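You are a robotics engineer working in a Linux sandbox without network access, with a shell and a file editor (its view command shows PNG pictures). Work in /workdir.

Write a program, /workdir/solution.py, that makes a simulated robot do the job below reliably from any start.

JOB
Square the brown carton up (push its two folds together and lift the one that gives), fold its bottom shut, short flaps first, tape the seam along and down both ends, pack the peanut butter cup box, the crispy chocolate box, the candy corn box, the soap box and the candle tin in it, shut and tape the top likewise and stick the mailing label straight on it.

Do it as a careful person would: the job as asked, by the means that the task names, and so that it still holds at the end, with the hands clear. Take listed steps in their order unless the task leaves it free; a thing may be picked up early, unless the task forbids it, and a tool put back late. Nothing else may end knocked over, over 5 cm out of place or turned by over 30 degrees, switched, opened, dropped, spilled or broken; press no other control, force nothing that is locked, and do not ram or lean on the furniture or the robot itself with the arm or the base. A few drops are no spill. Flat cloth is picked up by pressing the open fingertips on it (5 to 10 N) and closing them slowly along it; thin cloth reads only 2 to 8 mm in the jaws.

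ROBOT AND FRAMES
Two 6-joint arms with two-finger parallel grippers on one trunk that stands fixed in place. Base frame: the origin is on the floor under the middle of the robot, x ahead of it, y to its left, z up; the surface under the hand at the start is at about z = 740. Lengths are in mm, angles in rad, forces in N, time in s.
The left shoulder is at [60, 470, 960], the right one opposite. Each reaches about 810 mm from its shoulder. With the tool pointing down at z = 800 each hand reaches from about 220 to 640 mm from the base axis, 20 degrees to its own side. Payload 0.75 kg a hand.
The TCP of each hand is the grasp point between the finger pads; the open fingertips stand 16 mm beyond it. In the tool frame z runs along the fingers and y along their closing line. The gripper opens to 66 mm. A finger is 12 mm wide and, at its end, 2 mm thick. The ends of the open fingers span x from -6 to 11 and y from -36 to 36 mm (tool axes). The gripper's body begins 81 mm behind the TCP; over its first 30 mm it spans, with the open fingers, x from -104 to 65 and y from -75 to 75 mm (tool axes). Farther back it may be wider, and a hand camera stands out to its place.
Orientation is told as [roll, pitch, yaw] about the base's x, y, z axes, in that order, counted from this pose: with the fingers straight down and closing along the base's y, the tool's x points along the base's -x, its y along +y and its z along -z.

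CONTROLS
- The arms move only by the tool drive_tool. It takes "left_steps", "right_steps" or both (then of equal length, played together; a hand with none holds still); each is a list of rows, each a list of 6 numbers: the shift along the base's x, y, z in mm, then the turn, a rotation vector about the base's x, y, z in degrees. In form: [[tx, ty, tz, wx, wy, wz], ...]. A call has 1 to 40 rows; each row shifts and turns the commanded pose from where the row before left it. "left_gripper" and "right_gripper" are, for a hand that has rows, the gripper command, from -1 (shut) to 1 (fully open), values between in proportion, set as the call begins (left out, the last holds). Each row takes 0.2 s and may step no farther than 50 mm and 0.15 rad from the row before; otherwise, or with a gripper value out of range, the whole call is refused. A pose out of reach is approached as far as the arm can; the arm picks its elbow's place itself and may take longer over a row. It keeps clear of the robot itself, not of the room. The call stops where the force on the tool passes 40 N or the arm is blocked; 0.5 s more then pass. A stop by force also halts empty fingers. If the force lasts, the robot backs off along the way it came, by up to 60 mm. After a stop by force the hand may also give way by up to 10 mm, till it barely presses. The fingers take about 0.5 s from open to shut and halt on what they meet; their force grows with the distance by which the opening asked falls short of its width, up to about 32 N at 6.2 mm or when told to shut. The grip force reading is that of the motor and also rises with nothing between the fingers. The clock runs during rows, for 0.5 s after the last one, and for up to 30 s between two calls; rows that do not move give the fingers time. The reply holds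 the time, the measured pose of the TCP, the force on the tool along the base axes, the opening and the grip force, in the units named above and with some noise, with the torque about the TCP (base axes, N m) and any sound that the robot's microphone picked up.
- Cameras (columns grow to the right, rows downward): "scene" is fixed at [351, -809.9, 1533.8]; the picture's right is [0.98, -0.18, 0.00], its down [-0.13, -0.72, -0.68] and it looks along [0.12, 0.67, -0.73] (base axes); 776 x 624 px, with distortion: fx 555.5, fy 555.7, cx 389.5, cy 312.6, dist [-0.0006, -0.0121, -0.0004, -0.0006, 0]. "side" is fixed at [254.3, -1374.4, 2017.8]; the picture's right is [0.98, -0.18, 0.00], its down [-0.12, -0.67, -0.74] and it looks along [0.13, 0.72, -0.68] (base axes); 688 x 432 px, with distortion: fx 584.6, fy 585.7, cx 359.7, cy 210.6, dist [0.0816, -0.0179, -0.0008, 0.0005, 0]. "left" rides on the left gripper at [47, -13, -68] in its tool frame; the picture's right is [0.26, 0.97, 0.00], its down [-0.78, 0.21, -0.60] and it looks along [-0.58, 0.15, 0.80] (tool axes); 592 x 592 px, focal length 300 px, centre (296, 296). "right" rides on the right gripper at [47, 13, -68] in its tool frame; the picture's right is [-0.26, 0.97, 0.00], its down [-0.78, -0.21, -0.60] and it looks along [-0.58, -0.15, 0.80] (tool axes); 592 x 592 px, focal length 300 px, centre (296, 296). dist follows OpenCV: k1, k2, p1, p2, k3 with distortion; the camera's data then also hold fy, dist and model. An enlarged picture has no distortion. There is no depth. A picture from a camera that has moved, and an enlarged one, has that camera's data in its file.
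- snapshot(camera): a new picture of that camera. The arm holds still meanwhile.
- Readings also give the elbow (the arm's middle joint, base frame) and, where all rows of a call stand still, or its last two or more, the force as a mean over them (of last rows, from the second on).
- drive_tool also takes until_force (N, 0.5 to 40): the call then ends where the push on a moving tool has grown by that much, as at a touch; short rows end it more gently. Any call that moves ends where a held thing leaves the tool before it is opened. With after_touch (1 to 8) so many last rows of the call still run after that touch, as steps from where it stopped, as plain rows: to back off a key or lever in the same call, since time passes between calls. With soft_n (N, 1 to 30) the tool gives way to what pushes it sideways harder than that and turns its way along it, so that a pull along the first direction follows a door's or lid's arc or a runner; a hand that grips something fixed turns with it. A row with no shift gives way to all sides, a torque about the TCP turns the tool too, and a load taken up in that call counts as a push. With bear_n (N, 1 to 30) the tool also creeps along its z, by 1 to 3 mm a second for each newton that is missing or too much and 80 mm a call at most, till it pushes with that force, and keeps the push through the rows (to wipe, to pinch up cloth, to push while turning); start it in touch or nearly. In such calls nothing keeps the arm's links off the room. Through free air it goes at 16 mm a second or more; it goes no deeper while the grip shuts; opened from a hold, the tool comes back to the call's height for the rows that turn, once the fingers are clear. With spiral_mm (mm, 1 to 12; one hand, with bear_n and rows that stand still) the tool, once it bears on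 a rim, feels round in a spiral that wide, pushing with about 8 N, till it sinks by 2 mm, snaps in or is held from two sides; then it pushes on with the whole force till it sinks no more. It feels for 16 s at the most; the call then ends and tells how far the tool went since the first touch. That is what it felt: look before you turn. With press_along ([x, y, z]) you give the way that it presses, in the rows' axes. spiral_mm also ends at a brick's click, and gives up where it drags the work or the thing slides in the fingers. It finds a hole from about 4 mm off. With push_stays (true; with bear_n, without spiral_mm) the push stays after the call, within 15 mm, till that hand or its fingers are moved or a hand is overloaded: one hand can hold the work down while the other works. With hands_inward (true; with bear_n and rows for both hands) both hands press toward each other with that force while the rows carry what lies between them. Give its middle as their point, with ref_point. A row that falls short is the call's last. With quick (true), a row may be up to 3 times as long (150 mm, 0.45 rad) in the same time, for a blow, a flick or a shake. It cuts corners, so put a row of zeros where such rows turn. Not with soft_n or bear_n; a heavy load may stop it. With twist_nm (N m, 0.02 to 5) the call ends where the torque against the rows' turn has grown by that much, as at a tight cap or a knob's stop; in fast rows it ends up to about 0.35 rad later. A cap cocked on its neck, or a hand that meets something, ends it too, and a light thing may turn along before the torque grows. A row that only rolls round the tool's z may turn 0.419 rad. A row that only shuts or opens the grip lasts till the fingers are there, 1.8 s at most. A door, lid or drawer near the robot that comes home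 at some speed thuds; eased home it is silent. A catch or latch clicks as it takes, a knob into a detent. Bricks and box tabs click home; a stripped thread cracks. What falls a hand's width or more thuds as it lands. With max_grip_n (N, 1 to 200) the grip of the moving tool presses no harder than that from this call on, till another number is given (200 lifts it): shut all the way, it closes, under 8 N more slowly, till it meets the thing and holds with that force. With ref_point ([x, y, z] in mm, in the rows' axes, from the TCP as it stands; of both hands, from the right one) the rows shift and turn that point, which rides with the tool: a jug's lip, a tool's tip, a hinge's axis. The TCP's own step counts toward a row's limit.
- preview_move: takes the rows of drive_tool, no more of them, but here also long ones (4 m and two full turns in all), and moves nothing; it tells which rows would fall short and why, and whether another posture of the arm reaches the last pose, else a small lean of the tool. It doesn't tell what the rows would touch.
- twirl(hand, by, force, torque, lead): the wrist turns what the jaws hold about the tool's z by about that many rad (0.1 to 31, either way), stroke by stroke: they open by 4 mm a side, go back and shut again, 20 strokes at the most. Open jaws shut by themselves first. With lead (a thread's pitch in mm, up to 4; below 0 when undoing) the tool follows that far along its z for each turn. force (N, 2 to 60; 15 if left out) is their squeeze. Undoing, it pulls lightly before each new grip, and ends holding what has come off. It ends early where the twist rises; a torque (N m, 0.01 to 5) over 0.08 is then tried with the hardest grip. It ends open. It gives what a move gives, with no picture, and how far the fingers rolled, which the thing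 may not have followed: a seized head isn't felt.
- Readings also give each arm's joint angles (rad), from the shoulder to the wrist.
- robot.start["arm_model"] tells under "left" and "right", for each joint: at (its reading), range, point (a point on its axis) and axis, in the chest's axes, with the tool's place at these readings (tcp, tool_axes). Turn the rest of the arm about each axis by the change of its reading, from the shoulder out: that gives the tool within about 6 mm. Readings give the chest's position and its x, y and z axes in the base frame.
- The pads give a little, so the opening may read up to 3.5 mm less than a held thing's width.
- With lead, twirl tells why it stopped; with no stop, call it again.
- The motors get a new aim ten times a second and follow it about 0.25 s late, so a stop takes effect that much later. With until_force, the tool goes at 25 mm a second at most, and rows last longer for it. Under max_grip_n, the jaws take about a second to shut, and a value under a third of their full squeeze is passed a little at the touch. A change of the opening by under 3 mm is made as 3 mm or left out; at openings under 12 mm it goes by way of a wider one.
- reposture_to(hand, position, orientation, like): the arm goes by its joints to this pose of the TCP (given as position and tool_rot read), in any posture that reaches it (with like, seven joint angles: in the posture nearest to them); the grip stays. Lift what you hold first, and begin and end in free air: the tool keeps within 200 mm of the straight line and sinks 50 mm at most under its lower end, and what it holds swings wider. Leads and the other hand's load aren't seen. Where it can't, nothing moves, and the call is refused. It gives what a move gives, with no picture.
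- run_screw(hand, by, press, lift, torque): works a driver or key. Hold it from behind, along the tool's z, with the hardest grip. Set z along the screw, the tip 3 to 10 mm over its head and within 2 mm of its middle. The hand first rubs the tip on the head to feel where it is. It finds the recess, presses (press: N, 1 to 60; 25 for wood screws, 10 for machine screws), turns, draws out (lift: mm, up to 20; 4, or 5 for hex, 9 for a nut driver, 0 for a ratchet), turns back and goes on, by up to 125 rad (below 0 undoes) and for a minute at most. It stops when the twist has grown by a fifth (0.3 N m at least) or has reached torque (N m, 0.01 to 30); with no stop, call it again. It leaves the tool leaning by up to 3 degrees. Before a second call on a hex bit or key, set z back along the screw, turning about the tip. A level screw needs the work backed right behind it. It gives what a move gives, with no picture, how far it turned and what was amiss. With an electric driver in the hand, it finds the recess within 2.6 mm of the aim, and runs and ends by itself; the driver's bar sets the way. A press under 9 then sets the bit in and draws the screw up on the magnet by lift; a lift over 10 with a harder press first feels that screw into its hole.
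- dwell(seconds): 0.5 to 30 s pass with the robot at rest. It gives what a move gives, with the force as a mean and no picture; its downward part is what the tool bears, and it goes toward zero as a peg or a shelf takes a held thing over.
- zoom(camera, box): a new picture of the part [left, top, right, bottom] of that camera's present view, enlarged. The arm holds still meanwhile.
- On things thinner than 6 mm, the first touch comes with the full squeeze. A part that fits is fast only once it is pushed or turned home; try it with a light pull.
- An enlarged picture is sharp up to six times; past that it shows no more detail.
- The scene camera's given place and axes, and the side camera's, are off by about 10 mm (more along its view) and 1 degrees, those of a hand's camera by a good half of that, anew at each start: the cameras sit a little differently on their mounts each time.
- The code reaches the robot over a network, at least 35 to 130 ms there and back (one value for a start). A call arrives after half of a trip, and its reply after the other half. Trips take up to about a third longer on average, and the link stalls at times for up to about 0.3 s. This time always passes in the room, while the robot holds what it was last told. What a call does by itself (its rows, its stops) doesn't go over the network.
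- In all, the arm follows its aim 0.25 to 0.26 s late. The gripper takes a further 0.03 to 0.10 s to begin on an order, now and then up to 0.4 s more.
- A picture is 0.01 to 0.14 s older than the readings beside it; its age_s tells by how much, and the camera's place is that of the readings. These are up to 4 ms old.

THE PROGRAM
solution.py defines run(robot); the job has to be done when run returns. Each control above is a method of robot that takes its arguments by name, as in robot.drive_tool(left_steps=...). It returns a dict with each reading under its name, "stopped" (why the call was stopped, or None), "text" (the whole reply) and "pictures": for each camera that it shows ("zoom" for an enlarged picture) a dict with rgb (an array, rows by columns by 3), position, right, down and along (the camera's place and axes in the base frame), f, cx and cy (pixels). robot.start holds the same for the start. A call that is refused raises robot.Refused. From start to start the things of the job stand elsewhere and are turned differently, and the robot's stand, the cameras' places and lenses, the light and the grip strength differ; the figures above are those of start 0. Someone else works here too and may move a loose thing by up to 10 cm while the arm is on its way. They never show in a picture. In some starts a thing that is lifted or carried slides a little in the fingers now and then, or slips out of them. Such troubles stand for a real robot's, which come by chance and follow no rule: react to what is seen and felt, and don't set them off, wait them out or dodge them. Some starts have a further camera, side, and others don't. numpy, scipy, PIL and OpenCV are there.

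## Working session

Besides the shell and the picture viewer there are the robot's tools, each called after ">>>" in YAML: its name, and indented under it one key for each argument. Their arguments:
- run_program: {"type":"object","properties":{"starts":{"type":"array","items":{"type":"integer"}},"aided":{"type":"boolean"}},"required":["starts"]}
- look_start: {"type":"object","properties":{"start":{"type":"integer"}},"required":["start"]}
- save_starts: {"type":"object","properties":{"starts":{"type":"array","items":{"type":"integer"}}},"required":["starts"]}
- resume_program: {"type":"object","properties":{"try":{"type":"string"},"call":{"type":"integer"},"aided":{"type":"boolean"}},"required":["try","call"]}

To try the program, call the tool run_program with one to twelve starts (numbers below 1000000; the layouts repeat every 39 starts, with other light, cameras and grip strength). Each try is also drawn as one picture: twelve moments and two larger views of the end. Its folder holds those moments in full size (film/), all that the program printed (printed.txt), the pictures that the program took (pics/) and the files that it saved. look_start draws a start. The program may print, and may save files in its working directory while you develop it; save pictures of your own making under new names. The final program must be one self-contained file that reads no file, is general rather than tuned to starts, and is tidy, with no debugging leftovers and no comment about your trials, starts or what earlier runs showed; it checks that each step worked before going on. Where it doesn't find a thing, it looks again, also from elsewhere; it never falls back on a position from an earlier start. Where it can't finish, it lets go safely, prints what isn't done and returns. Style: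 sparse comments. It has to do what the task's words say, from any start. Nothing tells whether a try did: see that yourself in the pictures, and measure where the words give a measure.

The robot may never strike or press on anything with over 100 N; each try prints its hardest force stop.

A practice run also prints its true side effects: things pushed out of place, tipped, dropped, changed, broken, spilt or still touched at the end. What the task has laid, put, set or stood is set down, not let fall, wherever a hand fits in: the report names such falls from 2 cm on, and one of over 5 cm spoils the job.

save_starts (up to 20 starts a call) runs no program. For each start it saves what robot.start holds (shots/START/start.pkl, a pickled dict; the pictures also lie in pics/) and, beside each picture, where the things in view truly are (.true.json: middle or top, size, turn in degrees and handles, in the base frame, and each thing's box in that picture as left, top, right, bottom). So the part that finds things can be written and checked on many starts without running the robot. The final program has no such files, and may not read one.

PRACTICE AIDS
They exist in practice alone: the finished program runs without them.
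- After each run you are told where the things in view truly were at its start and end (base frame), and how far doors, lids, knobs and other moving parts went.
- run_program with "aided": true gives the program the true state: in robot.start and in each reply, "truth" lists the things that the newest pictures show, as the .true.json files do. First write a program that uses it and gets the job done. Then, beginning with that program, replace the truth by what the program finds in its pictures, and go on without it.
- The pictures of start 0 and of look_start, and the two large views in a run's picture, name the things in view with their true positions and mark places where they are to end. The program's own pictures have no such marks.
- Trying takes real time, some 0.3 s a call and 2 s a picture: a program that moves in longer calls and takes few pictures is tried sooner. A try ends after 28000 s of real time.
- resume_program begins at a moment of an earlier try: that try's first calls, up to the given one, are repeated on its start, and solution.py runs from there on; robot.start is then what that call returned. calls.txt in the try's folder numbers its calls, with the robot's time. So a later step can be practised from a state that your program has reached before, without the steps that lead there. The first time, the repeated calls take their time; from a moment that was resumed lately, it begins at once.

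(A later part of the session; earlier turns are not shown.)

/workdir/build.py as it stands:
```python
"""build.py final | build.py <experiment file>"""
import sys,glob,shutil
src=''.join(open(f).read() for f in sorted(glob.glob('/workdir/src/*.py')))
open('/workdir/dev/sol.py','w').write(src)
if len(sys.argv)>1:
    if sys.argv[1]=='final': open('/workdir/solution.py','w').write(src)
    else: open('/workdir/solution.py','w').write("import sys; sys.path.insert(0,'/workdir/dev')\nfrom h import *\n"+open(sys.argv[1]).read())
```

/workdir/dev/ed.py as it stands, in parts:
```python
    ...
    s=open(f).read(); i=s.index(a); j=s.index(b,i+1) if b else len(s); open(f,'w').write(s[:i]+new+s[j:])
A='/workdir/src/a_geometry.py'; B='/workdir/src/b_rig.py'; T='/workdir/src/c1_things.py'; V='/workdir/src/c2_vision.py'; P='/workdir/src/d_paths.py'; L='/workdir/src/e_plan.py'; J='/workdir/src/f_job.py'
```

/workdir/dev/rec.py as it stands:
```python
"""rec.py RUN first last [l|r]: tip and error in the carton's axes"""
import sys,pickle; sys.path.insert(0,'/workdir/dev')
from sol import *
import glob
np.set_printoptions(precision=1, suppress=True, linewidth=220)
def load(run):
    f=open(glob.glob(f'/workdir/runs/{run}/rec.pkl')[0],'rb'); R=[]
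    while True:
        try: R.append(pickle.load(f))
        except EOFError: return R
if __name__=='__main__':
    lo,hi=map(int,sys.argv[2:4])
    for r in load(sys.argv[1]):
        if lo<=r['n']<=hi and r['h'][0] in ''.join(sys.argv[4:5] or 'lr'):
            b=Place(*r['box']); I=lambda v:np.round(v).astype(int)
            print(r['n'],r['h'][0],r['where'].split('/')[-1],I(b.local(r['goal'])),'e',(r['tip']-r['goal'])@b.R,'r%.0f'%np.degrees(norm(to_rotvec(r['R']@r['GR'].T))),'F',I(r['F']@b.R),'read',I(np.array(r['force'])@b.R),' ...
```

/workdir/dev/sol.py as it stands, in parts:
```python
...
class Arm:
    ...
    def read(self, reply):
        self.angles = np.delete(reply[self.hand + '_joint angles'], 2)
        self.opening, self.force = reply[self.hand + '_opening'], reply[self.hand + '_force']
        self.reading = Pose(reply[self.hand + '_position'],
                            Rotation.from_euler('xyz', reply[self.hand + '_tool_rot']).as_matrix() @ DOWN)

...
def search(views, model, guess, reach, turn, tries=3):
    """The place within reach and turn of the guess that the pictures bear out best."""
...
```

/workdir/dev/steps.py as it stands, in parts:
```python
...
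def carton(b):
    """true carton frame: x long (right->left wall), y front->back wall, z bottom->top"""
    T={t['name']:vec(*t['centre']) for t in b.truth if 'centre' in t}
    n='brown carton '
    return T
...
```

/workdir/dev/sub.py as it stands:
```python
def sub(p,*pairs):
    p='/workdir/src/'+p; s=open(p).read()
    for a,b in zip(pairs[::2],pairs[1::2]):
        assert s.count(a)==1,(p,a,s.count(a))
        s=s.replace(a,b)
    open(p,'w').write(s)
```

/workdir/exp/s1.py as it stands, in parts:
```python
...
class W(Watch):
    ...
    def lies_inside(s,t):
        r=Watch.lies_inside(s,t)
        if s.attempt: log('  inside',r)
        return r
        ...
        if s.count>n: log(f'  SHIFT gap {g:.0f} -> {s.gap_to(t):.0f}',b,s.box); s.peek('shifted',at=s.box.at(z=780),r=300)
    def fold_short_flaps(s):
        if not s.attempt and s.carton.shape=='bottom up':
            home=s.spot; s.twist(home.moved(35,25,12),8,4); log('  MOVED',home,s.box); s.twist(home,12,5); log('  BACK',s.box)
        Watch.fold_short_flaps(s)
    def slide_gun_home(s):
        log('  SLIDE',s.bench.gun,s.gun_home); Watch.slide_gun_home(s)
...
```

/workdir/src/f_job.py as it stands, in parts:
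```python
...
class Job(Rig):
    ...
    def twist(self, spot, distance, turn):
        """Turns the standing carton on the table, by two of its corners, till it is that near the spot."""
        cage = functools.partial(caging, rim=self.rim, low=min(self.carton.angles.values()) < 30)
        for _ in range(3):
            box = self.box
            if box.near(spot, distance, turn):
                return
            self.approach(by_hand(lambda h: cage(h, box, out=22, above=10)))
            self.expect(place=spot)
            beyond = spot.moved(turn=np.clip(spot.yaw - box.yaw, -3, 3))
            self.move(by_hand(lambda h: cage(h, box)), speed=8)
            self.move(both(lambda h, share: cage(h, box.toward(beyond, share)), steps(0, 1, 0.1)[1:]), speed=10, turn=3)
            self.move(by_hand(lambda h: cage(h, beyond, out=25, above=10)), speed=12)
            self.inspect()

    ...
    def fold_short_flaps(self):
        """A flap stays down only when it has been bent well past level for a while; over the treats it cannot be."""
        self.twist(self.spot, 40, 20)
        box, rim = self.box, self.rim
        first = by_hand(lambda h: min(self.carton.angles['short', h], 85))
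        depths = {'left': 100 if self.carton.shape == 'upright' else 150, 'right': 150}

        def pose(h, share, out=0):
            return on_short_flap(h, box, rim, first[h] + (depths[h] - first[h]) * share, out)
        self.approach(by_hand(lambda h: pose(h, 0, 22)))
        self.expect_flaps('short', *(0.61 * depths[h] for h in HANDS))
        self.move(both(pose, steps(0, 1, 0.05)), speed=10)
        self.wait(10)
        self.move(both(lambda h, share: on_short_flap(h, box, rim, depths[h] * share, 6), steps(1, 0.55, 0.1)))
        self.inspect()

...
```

```bash
cd /workdir && cp v/final_v7.py solution.py && ./lg 140_start176 | sed -n '/short flaps/,$p' | cut -c1-150 | head -12; ./lg 140_start192 | sed -n '1,/stand it/p' | cut -c1-170 | head -24; ./py dev/rec.py 140_start176 78 100 lr | cut -c1-120 | grep "twist\|approach" | head -14; grep -n "def carton_model" -A48 src/c3_models.py
```

```text
-- fold the bottom's short flaps @81 t=170
  unseen s0.24
  PRINT the carton is not to be seen
  unseen s0.24
  unseen s0.25
  unseen s0.25
  unseen s0.24
  unseen s0.25
  unseen s0.24
END ["fold the bottom's short flaps", "fold the bottom's long flaps", 'tape the bottom', 'lay the carton on its side', 'stand it upright', 'pack the p
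  drops {1: 55, 4: 45}
-- find the things @0 t=0
  weak carton s0.38
  weak tape gun s0.43
-- square the carton up @35 t=68
  [48] flat [400.  139.9  -0.6] d[-4.2 -8.1] -2 sl2  s0.37
  [59] flat [402.3 141.9  -0.2] d[-2.5 -6.2] -1 sl2  s0.37
  STOP 68 square_up/lift_fold stopped in row 11 (right hand): the arm was blocked
  PRINT stopped in row 11 (right hand): the arm was blocked
  [81] flat [403.8 145.7  -1.8] d[1.5 3.8] -2 sl2  s0.35
-- square the carton up #1 @81 t=143
  [94] flat [403.5 146.6  -0.7] d[-1.9 -2.8] -1 sl2  s0.36
  [117] tube [486.7  41.8   2.6] d[-4.3 -8.8] 3 sl92  s0.55
-- stand it bottom up @117 t=215
82 l approach [  70  135 1038] e [0.2 0.8 0.8] r0 F [0 0 0] read [-4  2 -2] o66 
82 r approach [ -68 -137 1038] e [-2.5  1.4 -2.4] r0 F [0 0 0] read [3 2 0] o66 
83 l approach [ 70 135 917] e [ 0.3  0.8 -0.6] r0 F [0 0 0] read [ 0 -1  1] o66 
83 r approach [ -68 -137  917] e [-2.6  0.5 -2. ] r1 F [0 0 0] read [0 0 2] o66 
84 r approach [ -68 -137  917] e [ 2.  -0.6  0.3] r0 F [0 0 0] read [-2 -2 -1] o66 
85 r approach [ -68 -137  917] e [ 0.5 -0.5 -0.8] r0 F [0 0 0] read [ 3  2 -1] o66 
86 l twist [ 61 115 907] e [-0.5  0.2 -1. ] r0 F [0 0 0] read [1 0 1] o66 
86 r twist [ -60 -117  907] e [-0.1 -0.3  0.1] r0 F [0 0 0] read [-2 -2  1] o66 
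87 l twist [ 66 150 907] e [-0.1  0.8 -2.6] r1 F [0 0 0] read [ 5 -1 -1] o66 
87 r twist [   6 -104  907] e [ 1.  -0.1 -0.2] r0 F [0 0 0] read [-4 -3  1] o66 
88 l twist [ 70 174 917] e [-2.1  1.8 -4.2] r1 F [0 0 0] read [ 4 -1 -1] o66 
88 r twist [   1 -128  917] e [-0.9 -0.7 -2.4] r1 F [0 0 0] read [ 4  2 -2] o66 
144:def carton_model(shape, slant, angles):
145-    """The twelve plates; the angles are those of the flaps at the upper or the near end."""
146-    standing, blocks = shape in RIM, []
147-    turn = np.eye(3) if standing else rot(Y, -90)
148-    centre = Z * (RIM[shape] - HALF_DEPTH if standing else TABLE + 4 + 85 * sin(slant))
149-    skew, other_end = vec(sin(slant), -cos(slant), 0), 90 * (shape in ('on its side', 'upright'))
150-    for kind, hand in FLAPS:
151-        s = SIDE[hand]
152-        along, middle, outward, half, hinge = ((Y, 85 * s * skew, s * X, 120, HALF_DEPTH) if kind == 'long' else
153-                                               (skew, 120 * s * Y, s * cross(Z, skew), 85, HALF_DEPTH - 4))
154-        middle = middle + SKIN * outward
155-        plates = [(middle, Z, half, HALF_DEPTH)]
156-        for end, angle in ((1, angles[kind, hand]), (-1, other_end)):
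157-            way = end * cos(angle) * Z - sin(angle) * outward
158-            plates.append((middle + end * hinge * Z + FLAP / 2 * way, way, half - 2, FLAP / 2))
159-        for at, way, width, length in plates:
160-            axes = np.column_stack([along, way, cross(along, way)])
161-            blocks.append(Block(centre + turn @ at, (width, length, SKIN), turn @ axes))
162-    return Model(blocks)
163-
164-
165-def treat_model(treat, level):
166-    centre, half = (0, 0, level + treat.height / 2), vec(treat.length, treat.width, treat.height) / 2
167-    block = Drum(centre, *half[1:]) if treat.length == treat.width else Block(centre, half)
168-    return Model([block], **{treat.colour: block.top()})
169-
170-
171-def treat_turn(treat):
172-    """How far to either side a search has to turn it."""
173-    return 90 * (treat.length > treat.width)
174-
175-
176-def board_model(half):
177-    block = Block((0, 0, BOARD - 3), (*half, 3))
178-    return Model([block], grey=block.top(0.9))
179-
180-
181-def label_model():
182-    label, feeder = Block((0, 0, LABEL_Z), (*vec(*LABEL) / 2, 0.4)), Block((26, 0, 783), (59, 60, 37))
183-    margin = [(x, y, LABEL_Z) for x in (-20, 10, 40, 70) for y in (-50, 50)] + [(72, 0, LABEL_Z)]
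184-    return Model([label, feeder], white=label.top(), dark=np.array(margin))
185-
186-
187-def table_edge_model(x, flat):
188-    """The stretches of an edge at that distance which the flat carton leaves uncovered."""
189-    line = np.split(Block((0, 0, TABLE), (0, 480, 0)).edges(), 4)[0]
190-    return Model(edges=[line[flat.gap((HALF_OPEN, HALF_FLAT), line[:, 0] + x * X) > 8]])
191-
192-
```

```bash
cd /workdir && python3 - <<'EOF'
import glob,re,os
# how far off its spot the carton stood after being stood up, over all harness runs
rows=[]
for f in glob.glob('runs/1[0-9][0-9]_*/log.txt'):
    L=open(f).read()
    for m in re.finditer(r'-- (stand it bottom up|stand it upright)[^\n]*\n(.*?)(?=\n-- |\Z)',L,re.S):
        for k in re.finditer(r'\] (bott|upri) \[[^\]]*\] d\[\s*(-?[\d.]+)\s+(-?[\d.]+)\s*\] (-?\d+)',m[2]):
            rows.append((round((float(k[2])**2+float(k[3])**2)**.5),int(k[4]),k[1],os.path.basename(os.path.dirname(f))))
print(len(rows)); print(sorted(rows)[::-1][:8]); print(sorted(rows,key=lambda r:-abs(r[1]))[:5])
big=[]
for f in glob.glob('runs/1[0-2][0-9]_*/log.txt')+glob.glob('runs/13[0-5]_*/log.txt'):
    step=''
    for l in open(f):
        if l.startswith('-- '): step=l[3:30].strip()
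        k=re.search(r'\] (flat|tube|bott|upri|on i) \[[^\]]*\] d\[\s*(-?[\d.]+)\s+(-?[\d.]+)\s*\] (-?\d+)',l)
        if k and (float(k[2])**2+float(k[3])**2)**.5>38: big.append((os.path.basename(os.path.dirname(f)),step,k[1],k[2],k[3],k[4]))
print(len(big)); [print(b) for b in big[:25]]
EOF
```

```text
228
[(14, 0, 'upri', '111_start136'), (8, 1, 'upri', '136_start137'), (7, 1, 'bott', '125_start236'), (7, 0, 'bott', '113_start135'), (6, 2, 'bott', '140_start160'), (6, 1, 'bott', '109_start119'), (6, 1, 'bott', '107_start41'), (6, 0, 'upri', '113_start145')]
[(1, 3, 'bott', '125_start237'), (2, 2, 'bott', '111_start131'), (3, 2, 'bott', '110_start127'), (3, -2, 'upri', '130_start243'), (5, -2, 'upri', '105_start68')]
8
('105_start68', 'square the carton up @27 t=', 'tube', '7.7', '-67.8', '-5')
('103_start52', 'tape the top #2 @574 t=1174', 'upri', '6.3', '98.5', '2')
('103_start68', 'square the carton up @27 t=', 'flat', '48.7', '-28.3', '3')
('103_start57', 'tape the bottom @103 t=242', 'bott', '78.2', '130.6', '35')
('110_start120', 'tape the bottom #1 @152 t=3', 'bott', '-16.7', '-36.6', '-2')
('110_start120', 'tape the bottom #1 @152 t=3', 'bott', '-12.3', '-37.7', '-5')
('111_start136', 'lay the carton on its side', 'on i', '-83.1', '0.4', '2')
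('109_start152', 'square the carton up @27 t=', 'tube', '-14.8', '72.7', '0')
```

```bash
cd /workdir && ./py dev/rec.py 140_start192 60 69 lr | cut -c1-120; echo; ./py dev/rec.py 140_start192 95 106 lr | cut -c1-120 | head -20; grep -l "arm was blocked" runs/1[1-3][0-9]_*/printed.txt runs/140_*/printed.txt 2>/dev/null | head; grep -c "fold does not give\|slipped over its fold" runs/13[1-9]_*/printed.txt runs/140_*/printed.txt | grep -v ":0"; ls -d runs/13[4-9]_* runs/140_* | wc -l
```

```text
60 l approach [  0 216 850] e [-0.5  0.5 -0.3] r0 F [0 0 0] read [-3  1  2] o0 
60 r approach [   0 -182  850] e [ 0.6 -1.8 -0.9] r0 F [0 0 0] read [-4 -6  0] o66 
61 l approach [  0 216 755] e [-0.8  0.6  0.2] r0 F [0 0 0] read [-2  1  1] o0 
61 r approach [   0 -182  767] e [-0.1  0.3 -1. ] r0 F [0 0 0] read [0 0 1] o66 
62 l push_folds [  0 213 741] e [0.5 0.4 0.7] r0 F [0 0 0] read [-3  2  3] o0 
62 r push_folds [   0 -179  753] e [ 2.6 -1.3 -1.7] r0 F [0 0 0] read [-4 -5  1] o66 
63 r push_folds [   0 -179  753] e [-2.9  2.  -3. ] r0 F [0 0 0] read [ 4  6 -3] o66 
64 r push_folds [   0 -179  753] e [0.7 1.1 2.5] r0 F [0 0 0] read [ 3  5 -3] o66 
65 r push_folds [   0 -179  753] e [-0.9 -2.5 -1.5] r0 F [0 0 0] read [ 5  6 -2] o66 
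66 l push_folds [  0 212 741] e [1.1 1.5 0.2] r0 F [ 0 -4 -1] read [-4  7  5] o0 
66 r push_folds [   0 -168  753] e [-6.8  3.1  0.9] r1 F [0 5 0] read [ -7 -14   5] o66 
67 l push_folds [  0 212 741] e [2.3 2.  0.1] r1 F [  0 -14  -4] read [-6 20 10] o0 
67 r push_folds [   0 -168  753] e [-5.8  3.3  1.7] r1 F [ 0 16  0] read [ -5 -27   5] o66 
68 l lift_fold [  0 213 742] e [ 3.5 -0.1 -0.2] r1 F [  0 -10  -2] read [-1  0  1] o0 
68 r lift_fold [   0 -156  811] e [-15.4  -9.5 -59.6] r6 F [ 0 11 -1] read [2 1 0] o66 
69 l let_go [  3 213 741] e [0.1 0.7 0.2] r0 F [0 0 0] read [ 0  1 -2] o0 
69 r let_go [ -15 -166  752] e [1.2 0.9 2. ] r0 F [0 0 0] read [-1 -2 -2] o66 

95 l approach [  0 216 850] e [-1.  -0.   0.2] r0 F [0 0 0] read [-3  0  0] o0 
95 r approach [   0 -182  850] e [ 1.3 -0.6 -1.3] r0 F [0 0 0] read [-5 -5 -1] o66 
96 l approach [  0 216 755] e [-0.2  0.6 -1.3] r0 F [0 0 0] read [-2 -1  2] o0 
96 r approach [   0 -182  769] e [ 0.5 -0.7 -0.9] r0 F [0 0 0] read [0 1 1] o66 
97 l push_folds [  0 213 741] e [1.1 0.5 0.4] r0 F [0 0 0] read [-5  3  9] o0 
97 r push_folds [   0 -179  755] e [ 1.7 -2.  -0.6] r0 F [0 0 0] read [-4 -4  1] o66 
98 r push_folds [   0 -179  755] e [-2.7  3.1  0. ] r0 F [0 0 0] read [-3 -4  1] o66 
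99 r push_folds [   0 -179  755] e [ 0.  -2.  -2.9] r0 F [0 0 0] read [1 1 1] o66 
100 r push_folds [   0 -179  755] e [-1.2 -1.3 -1.7] r1 F [0 0 0] read [-4 -5  0] o66 
101 l push_folds [  0 212 741] e [1.1 1.5 0.4] r0 F [ 0 -4 -1] read [-4  9  9] o0 
101 r push_folds [   0 -168  755] e [-4.9  3.4  1.8] r1 F [0 5 0] read [ -6 -11   4] o66 
102 l push_folds [  0 212 741] e [1.1 1.5 0.4] r0 F [ 0 -4 -1] read [0 7 0] o0 
103 l push_folds [  0 212 741] e [0.  2.3 0.3] r0 F [  0 -14  -4] read [ 3 21 -1] o0 
103 r push_folds [   0 -168  755] e [-4.7  4.2  2.3] r1 F [ 0 16  0] read [ -3 -26   5] o66 
104 l lift_fold [  0 213 742] e [-1.2  1.1 -0.1] r1 F [  0 -10  -2] read [ 1 12 -4] o0 
104 r lift_fold [   0 -156  813] e [-2.   2.7 -1.2] r1 F [ 0 11 -1] read [ 5 -6  1] o66 
105 l square_up [  0 213 744] e [-1.5 -1.3 -2.3] r1 F [ 0 -9  0] read [ 1 12 -6] o0 
105 r square_up [   0 -144  837] e [-0.7  5.   7.6] r1 F [ 0  9 -2] read [ 3 -5  3] o66 
106 l square_up [  0 213 744] e [-1.4 -1.4 -1.4] r1 F [ 0 -9  0] read [ 1 11 -5] o0 
runs/140_start192/printed.txt
runs/131_start209/printed.txt:1
runs/139_start146/printed.txt:1
42
```

```bash
cd /workdir && cat > dev/_e.py <<'EOF'
from sub import sub
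sub('f_job.py','''        self.twist(self.spot, 40, 20)
        box, rim = self.box, self.rim
''','''        if self.carton.shape == 'upright':
            self.twist(self.spot, 40, 20)
        box, rim = self.box, self.rim
''','''        """Turns the standing carton on the table, by two of its corners, till it is that near the spot."""
''','''        """Takes the standing carton to the spot by two corners; without folded flaps to brace it, it would shear."""
''')
EOF
./py dev/_e.py && python3 - <<'EOF'
s=open('/workdir/exp/s1.py').read()
a=s.index('    def fold_short_flaps'); b=s.index('    def slide_gun_home')
open('/workdir/exp/s1.py','w').write(s[:a]+s[b:])
EOF
python3 build.py exp/s1.py
```

```text
(no output)
```

```bash
cd /workdir && ls && cat exp/s1.py && cat build.py && wc -l src/*.py && awk 'length>120' src/*.py | head
```

```text
build.py
dev
exp
last.sh
lg
mont.py
pics
py
runs
sh.sh
shots
sm
solution.py
src
src_aided_bak
src_bak_0200
src_bak_0330
src_bak_0430
src_bak_0510
src_bak_0630
src_bak_0820
src_bak_0845
src_bak_0910
src_bak_1030
start0
v
wrapped('area_inside',lambda a,*k: log('  area',a))
class W(Watch):
    """lets treats go in mid-carry, to practise the recovery"""
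    drops=None
    def lies_inside(s,t):
        r=Watch.lies_inside(s,t)
        if s.attempt: log('  inside',r)
        return r
    def make_room(s,t):
        g=s.gap_to(t); b=s.box; n=s.count; Watch.make_room(s,t)
        if s.count>n: log(f'  SHIFT gap {g:.0f} -> {s.gap_to(t):.0f}',b,s.box); s.peek('shifted',at=s.box.at(z=780),r=300)
    def slide_gun_home(s):
        log('  SLIDE',s.bench.gun,s.gun_home); Watch.slide_gun_home(s)
    def pick(s,t):
        p=s.bench.treats[t]; c=[clearance(s.box,picking(t,p,s.bench.level(p),k)[0]) for k in (0,180)]
        if c[0]<15: log('  CLEAR',np.round(c))
        Watch.pick(s,t)
    def stow(s,t):
        at=s.drops.pop(TREATS.index(t),None)
        if at is None:
            return Watch.stow(s,t)
        a=s.arms['left']; s.move({'left':raised('left',a.goal,975)})
        goal=stowing(t,s.box,42+t.offset,942); q0=a.q.copy(); dq=a.true.inverse(goal)-q0
        P=[a.true.forward(q0+k*dq) for k in steps(0,1,0.02)]; P=[p+max(0,goal.at(TIP)[2]-p.at(TIP)[2])*Z for p in P]
        i=next((i for i,p in enumerate(P) if s.box.gap(FOOTPRINT,p.at(TIP))<at),len(P)-1)
        s.move({'left':P[1:i+1:3]},42,7.5); s.move({'left':P[i:i+5:2]},42,7.5,left_gripper=1); s.wait(1)
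        s.peek('dropped',at=a.tip*(1,1,0)+800*Z,r=260); s.reposture('left',a.goal); s.halt('let go on purpose')
def run(robot):
    w=W(robot); k=int(abs(robot.start['left_position'][0]*10))%3
    w.drops=[{1:55,4:45},{0:50,2:75},{0:65,1:45}][k]; log('  drops',w.drops)
    w.go()
"""build.py final | build.py <experiment file>"""
import sys,glob,shutil
src=''.join(open(f).read() for f in sorted(glob.glob('/workdir/src/*.py')))
open('/workdir/dev/sol.py','w').write(src)
if len(sys.argv)>1:
    if sys.argv[1]=='final': open('/workdir/solution.py','w').write(src)
    else: open('/workdir/solution.py','w').write("import sys; sys.path.insert(0,'/workdir/dev')\nfrom h import *\n"+open(sys.argv[1]).read())
  203 src/a_geometry.py
  180 src/b_rig.py
   68 src/c1_things.py
  173 src/c2_vision.py
  208 src/c3_models.py
  253 src/d_paths.py
  116 src/e2_finding.py
  177 src/e_plan.py
  711 src/f_job.py
 2089 total
```

```bash
cd /workdir && diff -r src_bak_1030 src | head -500
```

```text
diff -r src_bak_1030/b_rig.py src/b_rig.py
17c17
<         self.opening = reply[self.hand + '_opening']
---
>         self.opening, self.force = reply[self.hand + '_opening'], reply[self.hand + '_force']
165a166,173
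> 
>     def ease(self, hand, most):
>         """Raises the hand by the millimetre while it bears harder than that on what is under it."""
>         arm = self.arms[hand]
>         for _ in range(4):
>             if arm.force[2] > most:
>                 arm.trim = arm.trim + Z
>                 self.drive({hand: [arm.goal]})
diff -r src_bak_1030/d_paths.py src/d_paths.py
6a7,8
> GRIPPER_OUTLINE = vec(*[(x, side * y, -100) for side in (1, -1)
>                         for x, y in ((65, 25), (25, 75), (-34, 75), (-70, 45), (-113, 25))])
157,158c159,160
< def caging(hand, box, rim, out=0, above=0):
<     """The open fingers on either side of the corner that is nearest to the hand's shoulder."""
---
> def caging(hand, box, rim, out=0, above=0, low=False):
>     """The open fingers on either side of the corner nearest to the shoulder; a low hand passes under raised flaps."""
166c168
<     return reachable(hand, make, [(45, 15), (50, 22), (55, 29), (60, 36), (65, 43), (68, 50)])
---
>     return reachable(hand, make, [(45, 15), (50, 22), (55, 29), (60, 36), (65, 43), (68, 50)][4 * low:])
206,207c208,209
< def on_handle(gun, above=0):
<     return gun.tip((-225, 33, GUN_Z - 18 + above), DOWN)
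---
> def on_handle(gun, back, above=0):
>     return gun.tip((-back, 33, GUN_Z - 18 + above), DOWN)
215c217
< def picking(treat, place, level):
---
> def picking(treat, place, level, turn):
221c223
<         yaw = 120 + wrap(heading - 120, 180) if lean == treat.lean else heading
---
>         yaw = 120 + wrap(heading - 120, 180) + turn if lean == treat.lean else heading
225a228,232
> 
> 
> def clearance(box, pose):
>     """How far the gripper's body stays from the standing carton."""
>     return box.gap(FOOTPRINT, pose.p + GRIPPER_OUTLINE @ pose.R.T).min()
diff -r src_bak_1030/e2_finding.py src/e2_finding.py
98a99,106
> def area_inside(view, box, colour):
>     """How many square millimetres of that colour show in the open carton."""
>     z, eye = TABLE + 50, view.eye.p
>     grid = box.world(np.array([list(itertools.product(steps(-80, 80, 5), steps(-115, 115, 5), [z]))]))
>     in_sight = box.gap(FOOTPRINT, grid + (eye - grid) * (RIM['upright'] - z) / (eye[2] - z)) < 0
>     return 25 * (in_sight & (view.colour_at(view.project(grid), colour) > 0.5)).sum()
> 
> 
diff -r src_bak_1030/e_plan.py src/e_plan.py
36c36
<         return [(carton.place, np.add(FOOTPRINT, 45))]
---
>         return [(carton.place, np.add(FOOTPRINT, 68))]
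121a122,124
>     def room_to_pack(self, box):
>         return self.room_to_stand(box, 45) + [strain('left', stowing(treat, box, 42, 940)) for treat in TREATS[:2]]
> 
124c127
<             return (self.room_to_stand(box, 45) + self.room_to_fold(box, RIM['upright'])
---
>             return (self.room_to_pack(box) + self.room_to_fold(box, RIM['upright'])
126d128
<                     + [strain('left', stowing(treat, box, 42, 940)) for treat in TREATS[:2]]
129a132,137
>     def spot_aside(self, now, pose):
>         def wishes(box):
>             return (self.room_to_pack(box) + [25 - clearance(box, pose), 3 * (330 - box.c[0])]
>                     + strains(both(lambda h, out: caging(h, box, RIM['upright'], out, low=True), (0, 25))))
>         return best_place(wishes, now)
> 
153a162,170
>     def gripping(self, treat, box):
>         """The hand is turned half round where that keeps it off the carton."""
>         place = self.treats[treat]
>         return easiest(lambda grip: 7 - clearance(box, grip[0]),
>                        [picking(treat, place, self.level(place), turn) for turn in (0, 180)])
> 
>     def off_feeder(self, pose):
>         return self.label.moved(14).gap((71, 60), pose.p + FINGERS @ pose.R.T).min()
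> 
157,159c174
<         points = pose.p + FINGERS @ pose.R.T
<         return (self.label.moved(14).gap((71, 60), points).min() > 4
<                 and strain('right', pose) < max(0, strain('right', usual)) + 10)
---
>         return self.off_feeder(pose) > 4 and strain('right', pose) < max(0, strain('right', usual)) + 10
diff -r src_bak_1030/f_job.py src/f_job.py
169a170
>         self.ease('left', 9)
207c208,209
<         """Turns the standing carton on the table, by two of its corners, till it is that near the spot."""
---
>         """Takes the standing carton to the spot by two corners; without folded flaps to brace it, it would shear."""
>         cage = functools.partial(caging, rim=self.rim, low=min(self.carton.angles.values()) < 30)
209c211
<             box, rim = self.box, self.rim
---
>             box = self.box
212c214
<             self.approach(by_hand(lambda h: caging(h, box, rim, 22, 10)))
---
>             self.approach(by_hand(lambda h: cage(h, box, out=22, above=10)))
215,218c217,219
<             self.move(by_hand(lambda h: caging(h, box, rim)), speed=8)
<             self.move(both(lambda h, share: caging(h, box.toward(beyond, share), rim), steps(0, 1, 0.1)[1:]),
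<                       speed=10, turn=3)
<             self.move(by_hand(lambda h: caging(h, beyond, rim, 25, 10)), speed=12)
---
>             self.move(by_hand(lambda h: cage(h, box)), speed=8)
>             self.move(both(lambda h, share: cage(h, box.toward(beyond, share)), steps(0, 1, 0.1)[1:]), speed=10, turn=3)
>             self.move(by_hand(lambda h: cage(h, beyond, out=25, above=10)), speed=12)
249c250,251
<         self.twist(self.spot, 40, 20)
---
>         if self.carton.shape == 'upright':
>             self.twist(self.spot, 40, 20)
337c339
<         self.approach({'right': on_handle(self.bench.gun, 75)}, right_gripper=1)
---
>         self.approach({'right': on_handle(self.bench.gun, 225, 75)}, right_gripper=1)
339c341,342
<         self.move({'right': [on_handle(gun, 75), on_handle(gun)]}, speed=8, right_gripper=0.5)
---
>         back = easiest(lambda back: 4 - self.bench.off_feeder(on_handle(gun, back)), range(225, 280, 10))
>         self.move({'right': [on_handle(gun, back, 75), on_handle(gun, back)]}, speed=8, right_gripper=0.5)
341,342c344,345
<         self.move({'right': [on_handle(gun.toward(home, share), 10) for share in (0, 0.5, 1)] + [on_handle(home, 2)]},
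<                   speed=6, turn=2)
---
>         way = [on_handle(gun.toward(home, share), back, 10) for share in (0, 0.5, 1)]
>         self.move({'right': way + [on_handle(home, back, 2)]}, speed=6, turn=2)
485,486c488,489
<             pose, self.lean = picking(treat, place, level)
<             if norm((left.goal.p - pose.p)[:2]) > 20:
---
>             pose, self.lean = self.bench.gripping(treat, self.box)
>             if norm((left.goal.p - pose.p)[:2]) > 20 or left.goal.R[:, 1] @ pose.R[:, 1] < 0:
521c524,537
<     def pack(self, treat):
---
>     def gap_to(self, treat):
>         return self.box.gap(FOOTPRINT, self.bench.treats[treat].at())
> 
>     def make_room(self, treat):
>         """Shifts the carton where a treat has come to lie too near it for the hand to come down."""
>         if self.gap_to(treat) < 12:
>             raise Trouble(f'the {treat.name} seems to lie in the carton')
>         pose, _ = self.bench.gripping(treat, self.box)
>         if clearance(self.box, pose) < 7:
>             self.twist(self.bench.spot_aside(self.box, pose), 10, 6)
>             self.seek_treat(treat)
> 
>     def fetch(self, treat):
>         """A treat that lies far off is first brought nearer, so that it can be gripped from above."""
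522a539
>         self.make_room(treat)
526c543
<                 return self.stow(treat)
---
>                 return
527a545,561
>         raise Trouble(f'the {treat.name} cannot be gripped from above')
> 
>     def lies_inside(self, treat):
>         """Looks into the carton for a treat that has left the hand over it."""
>         if self.gap_to(treat) > 40:
>             return False
>         views = self.inspect()
>         self.swing({'left': stowing(treat, self.box, 42, 942)})
>         return max(area_inside(view, self.box, treat.colour) for view in views + self.look(['left'])) > 1000
> 
>     def pack(self, treat):
>         if not self.lies_inside(treat):
>             self.fetch(treat)
>             self.stow(treat)
>         del self.bench.treats[treat]
>         self.finished.add(treat)
>         self.inspect()
530a565
>         bed = box.moved(treat.n, treat.t, 90)
540c575
<         self.held = None
---
>         self.held, self.bench.treats[treat] = None, bed
546d580
<         bed = box.moved(treat.n, treat.t, 90)
548,550d581
<         del self.bench.treats[treat]
<         self.finished.add(treat)
<         self.inspect()
```

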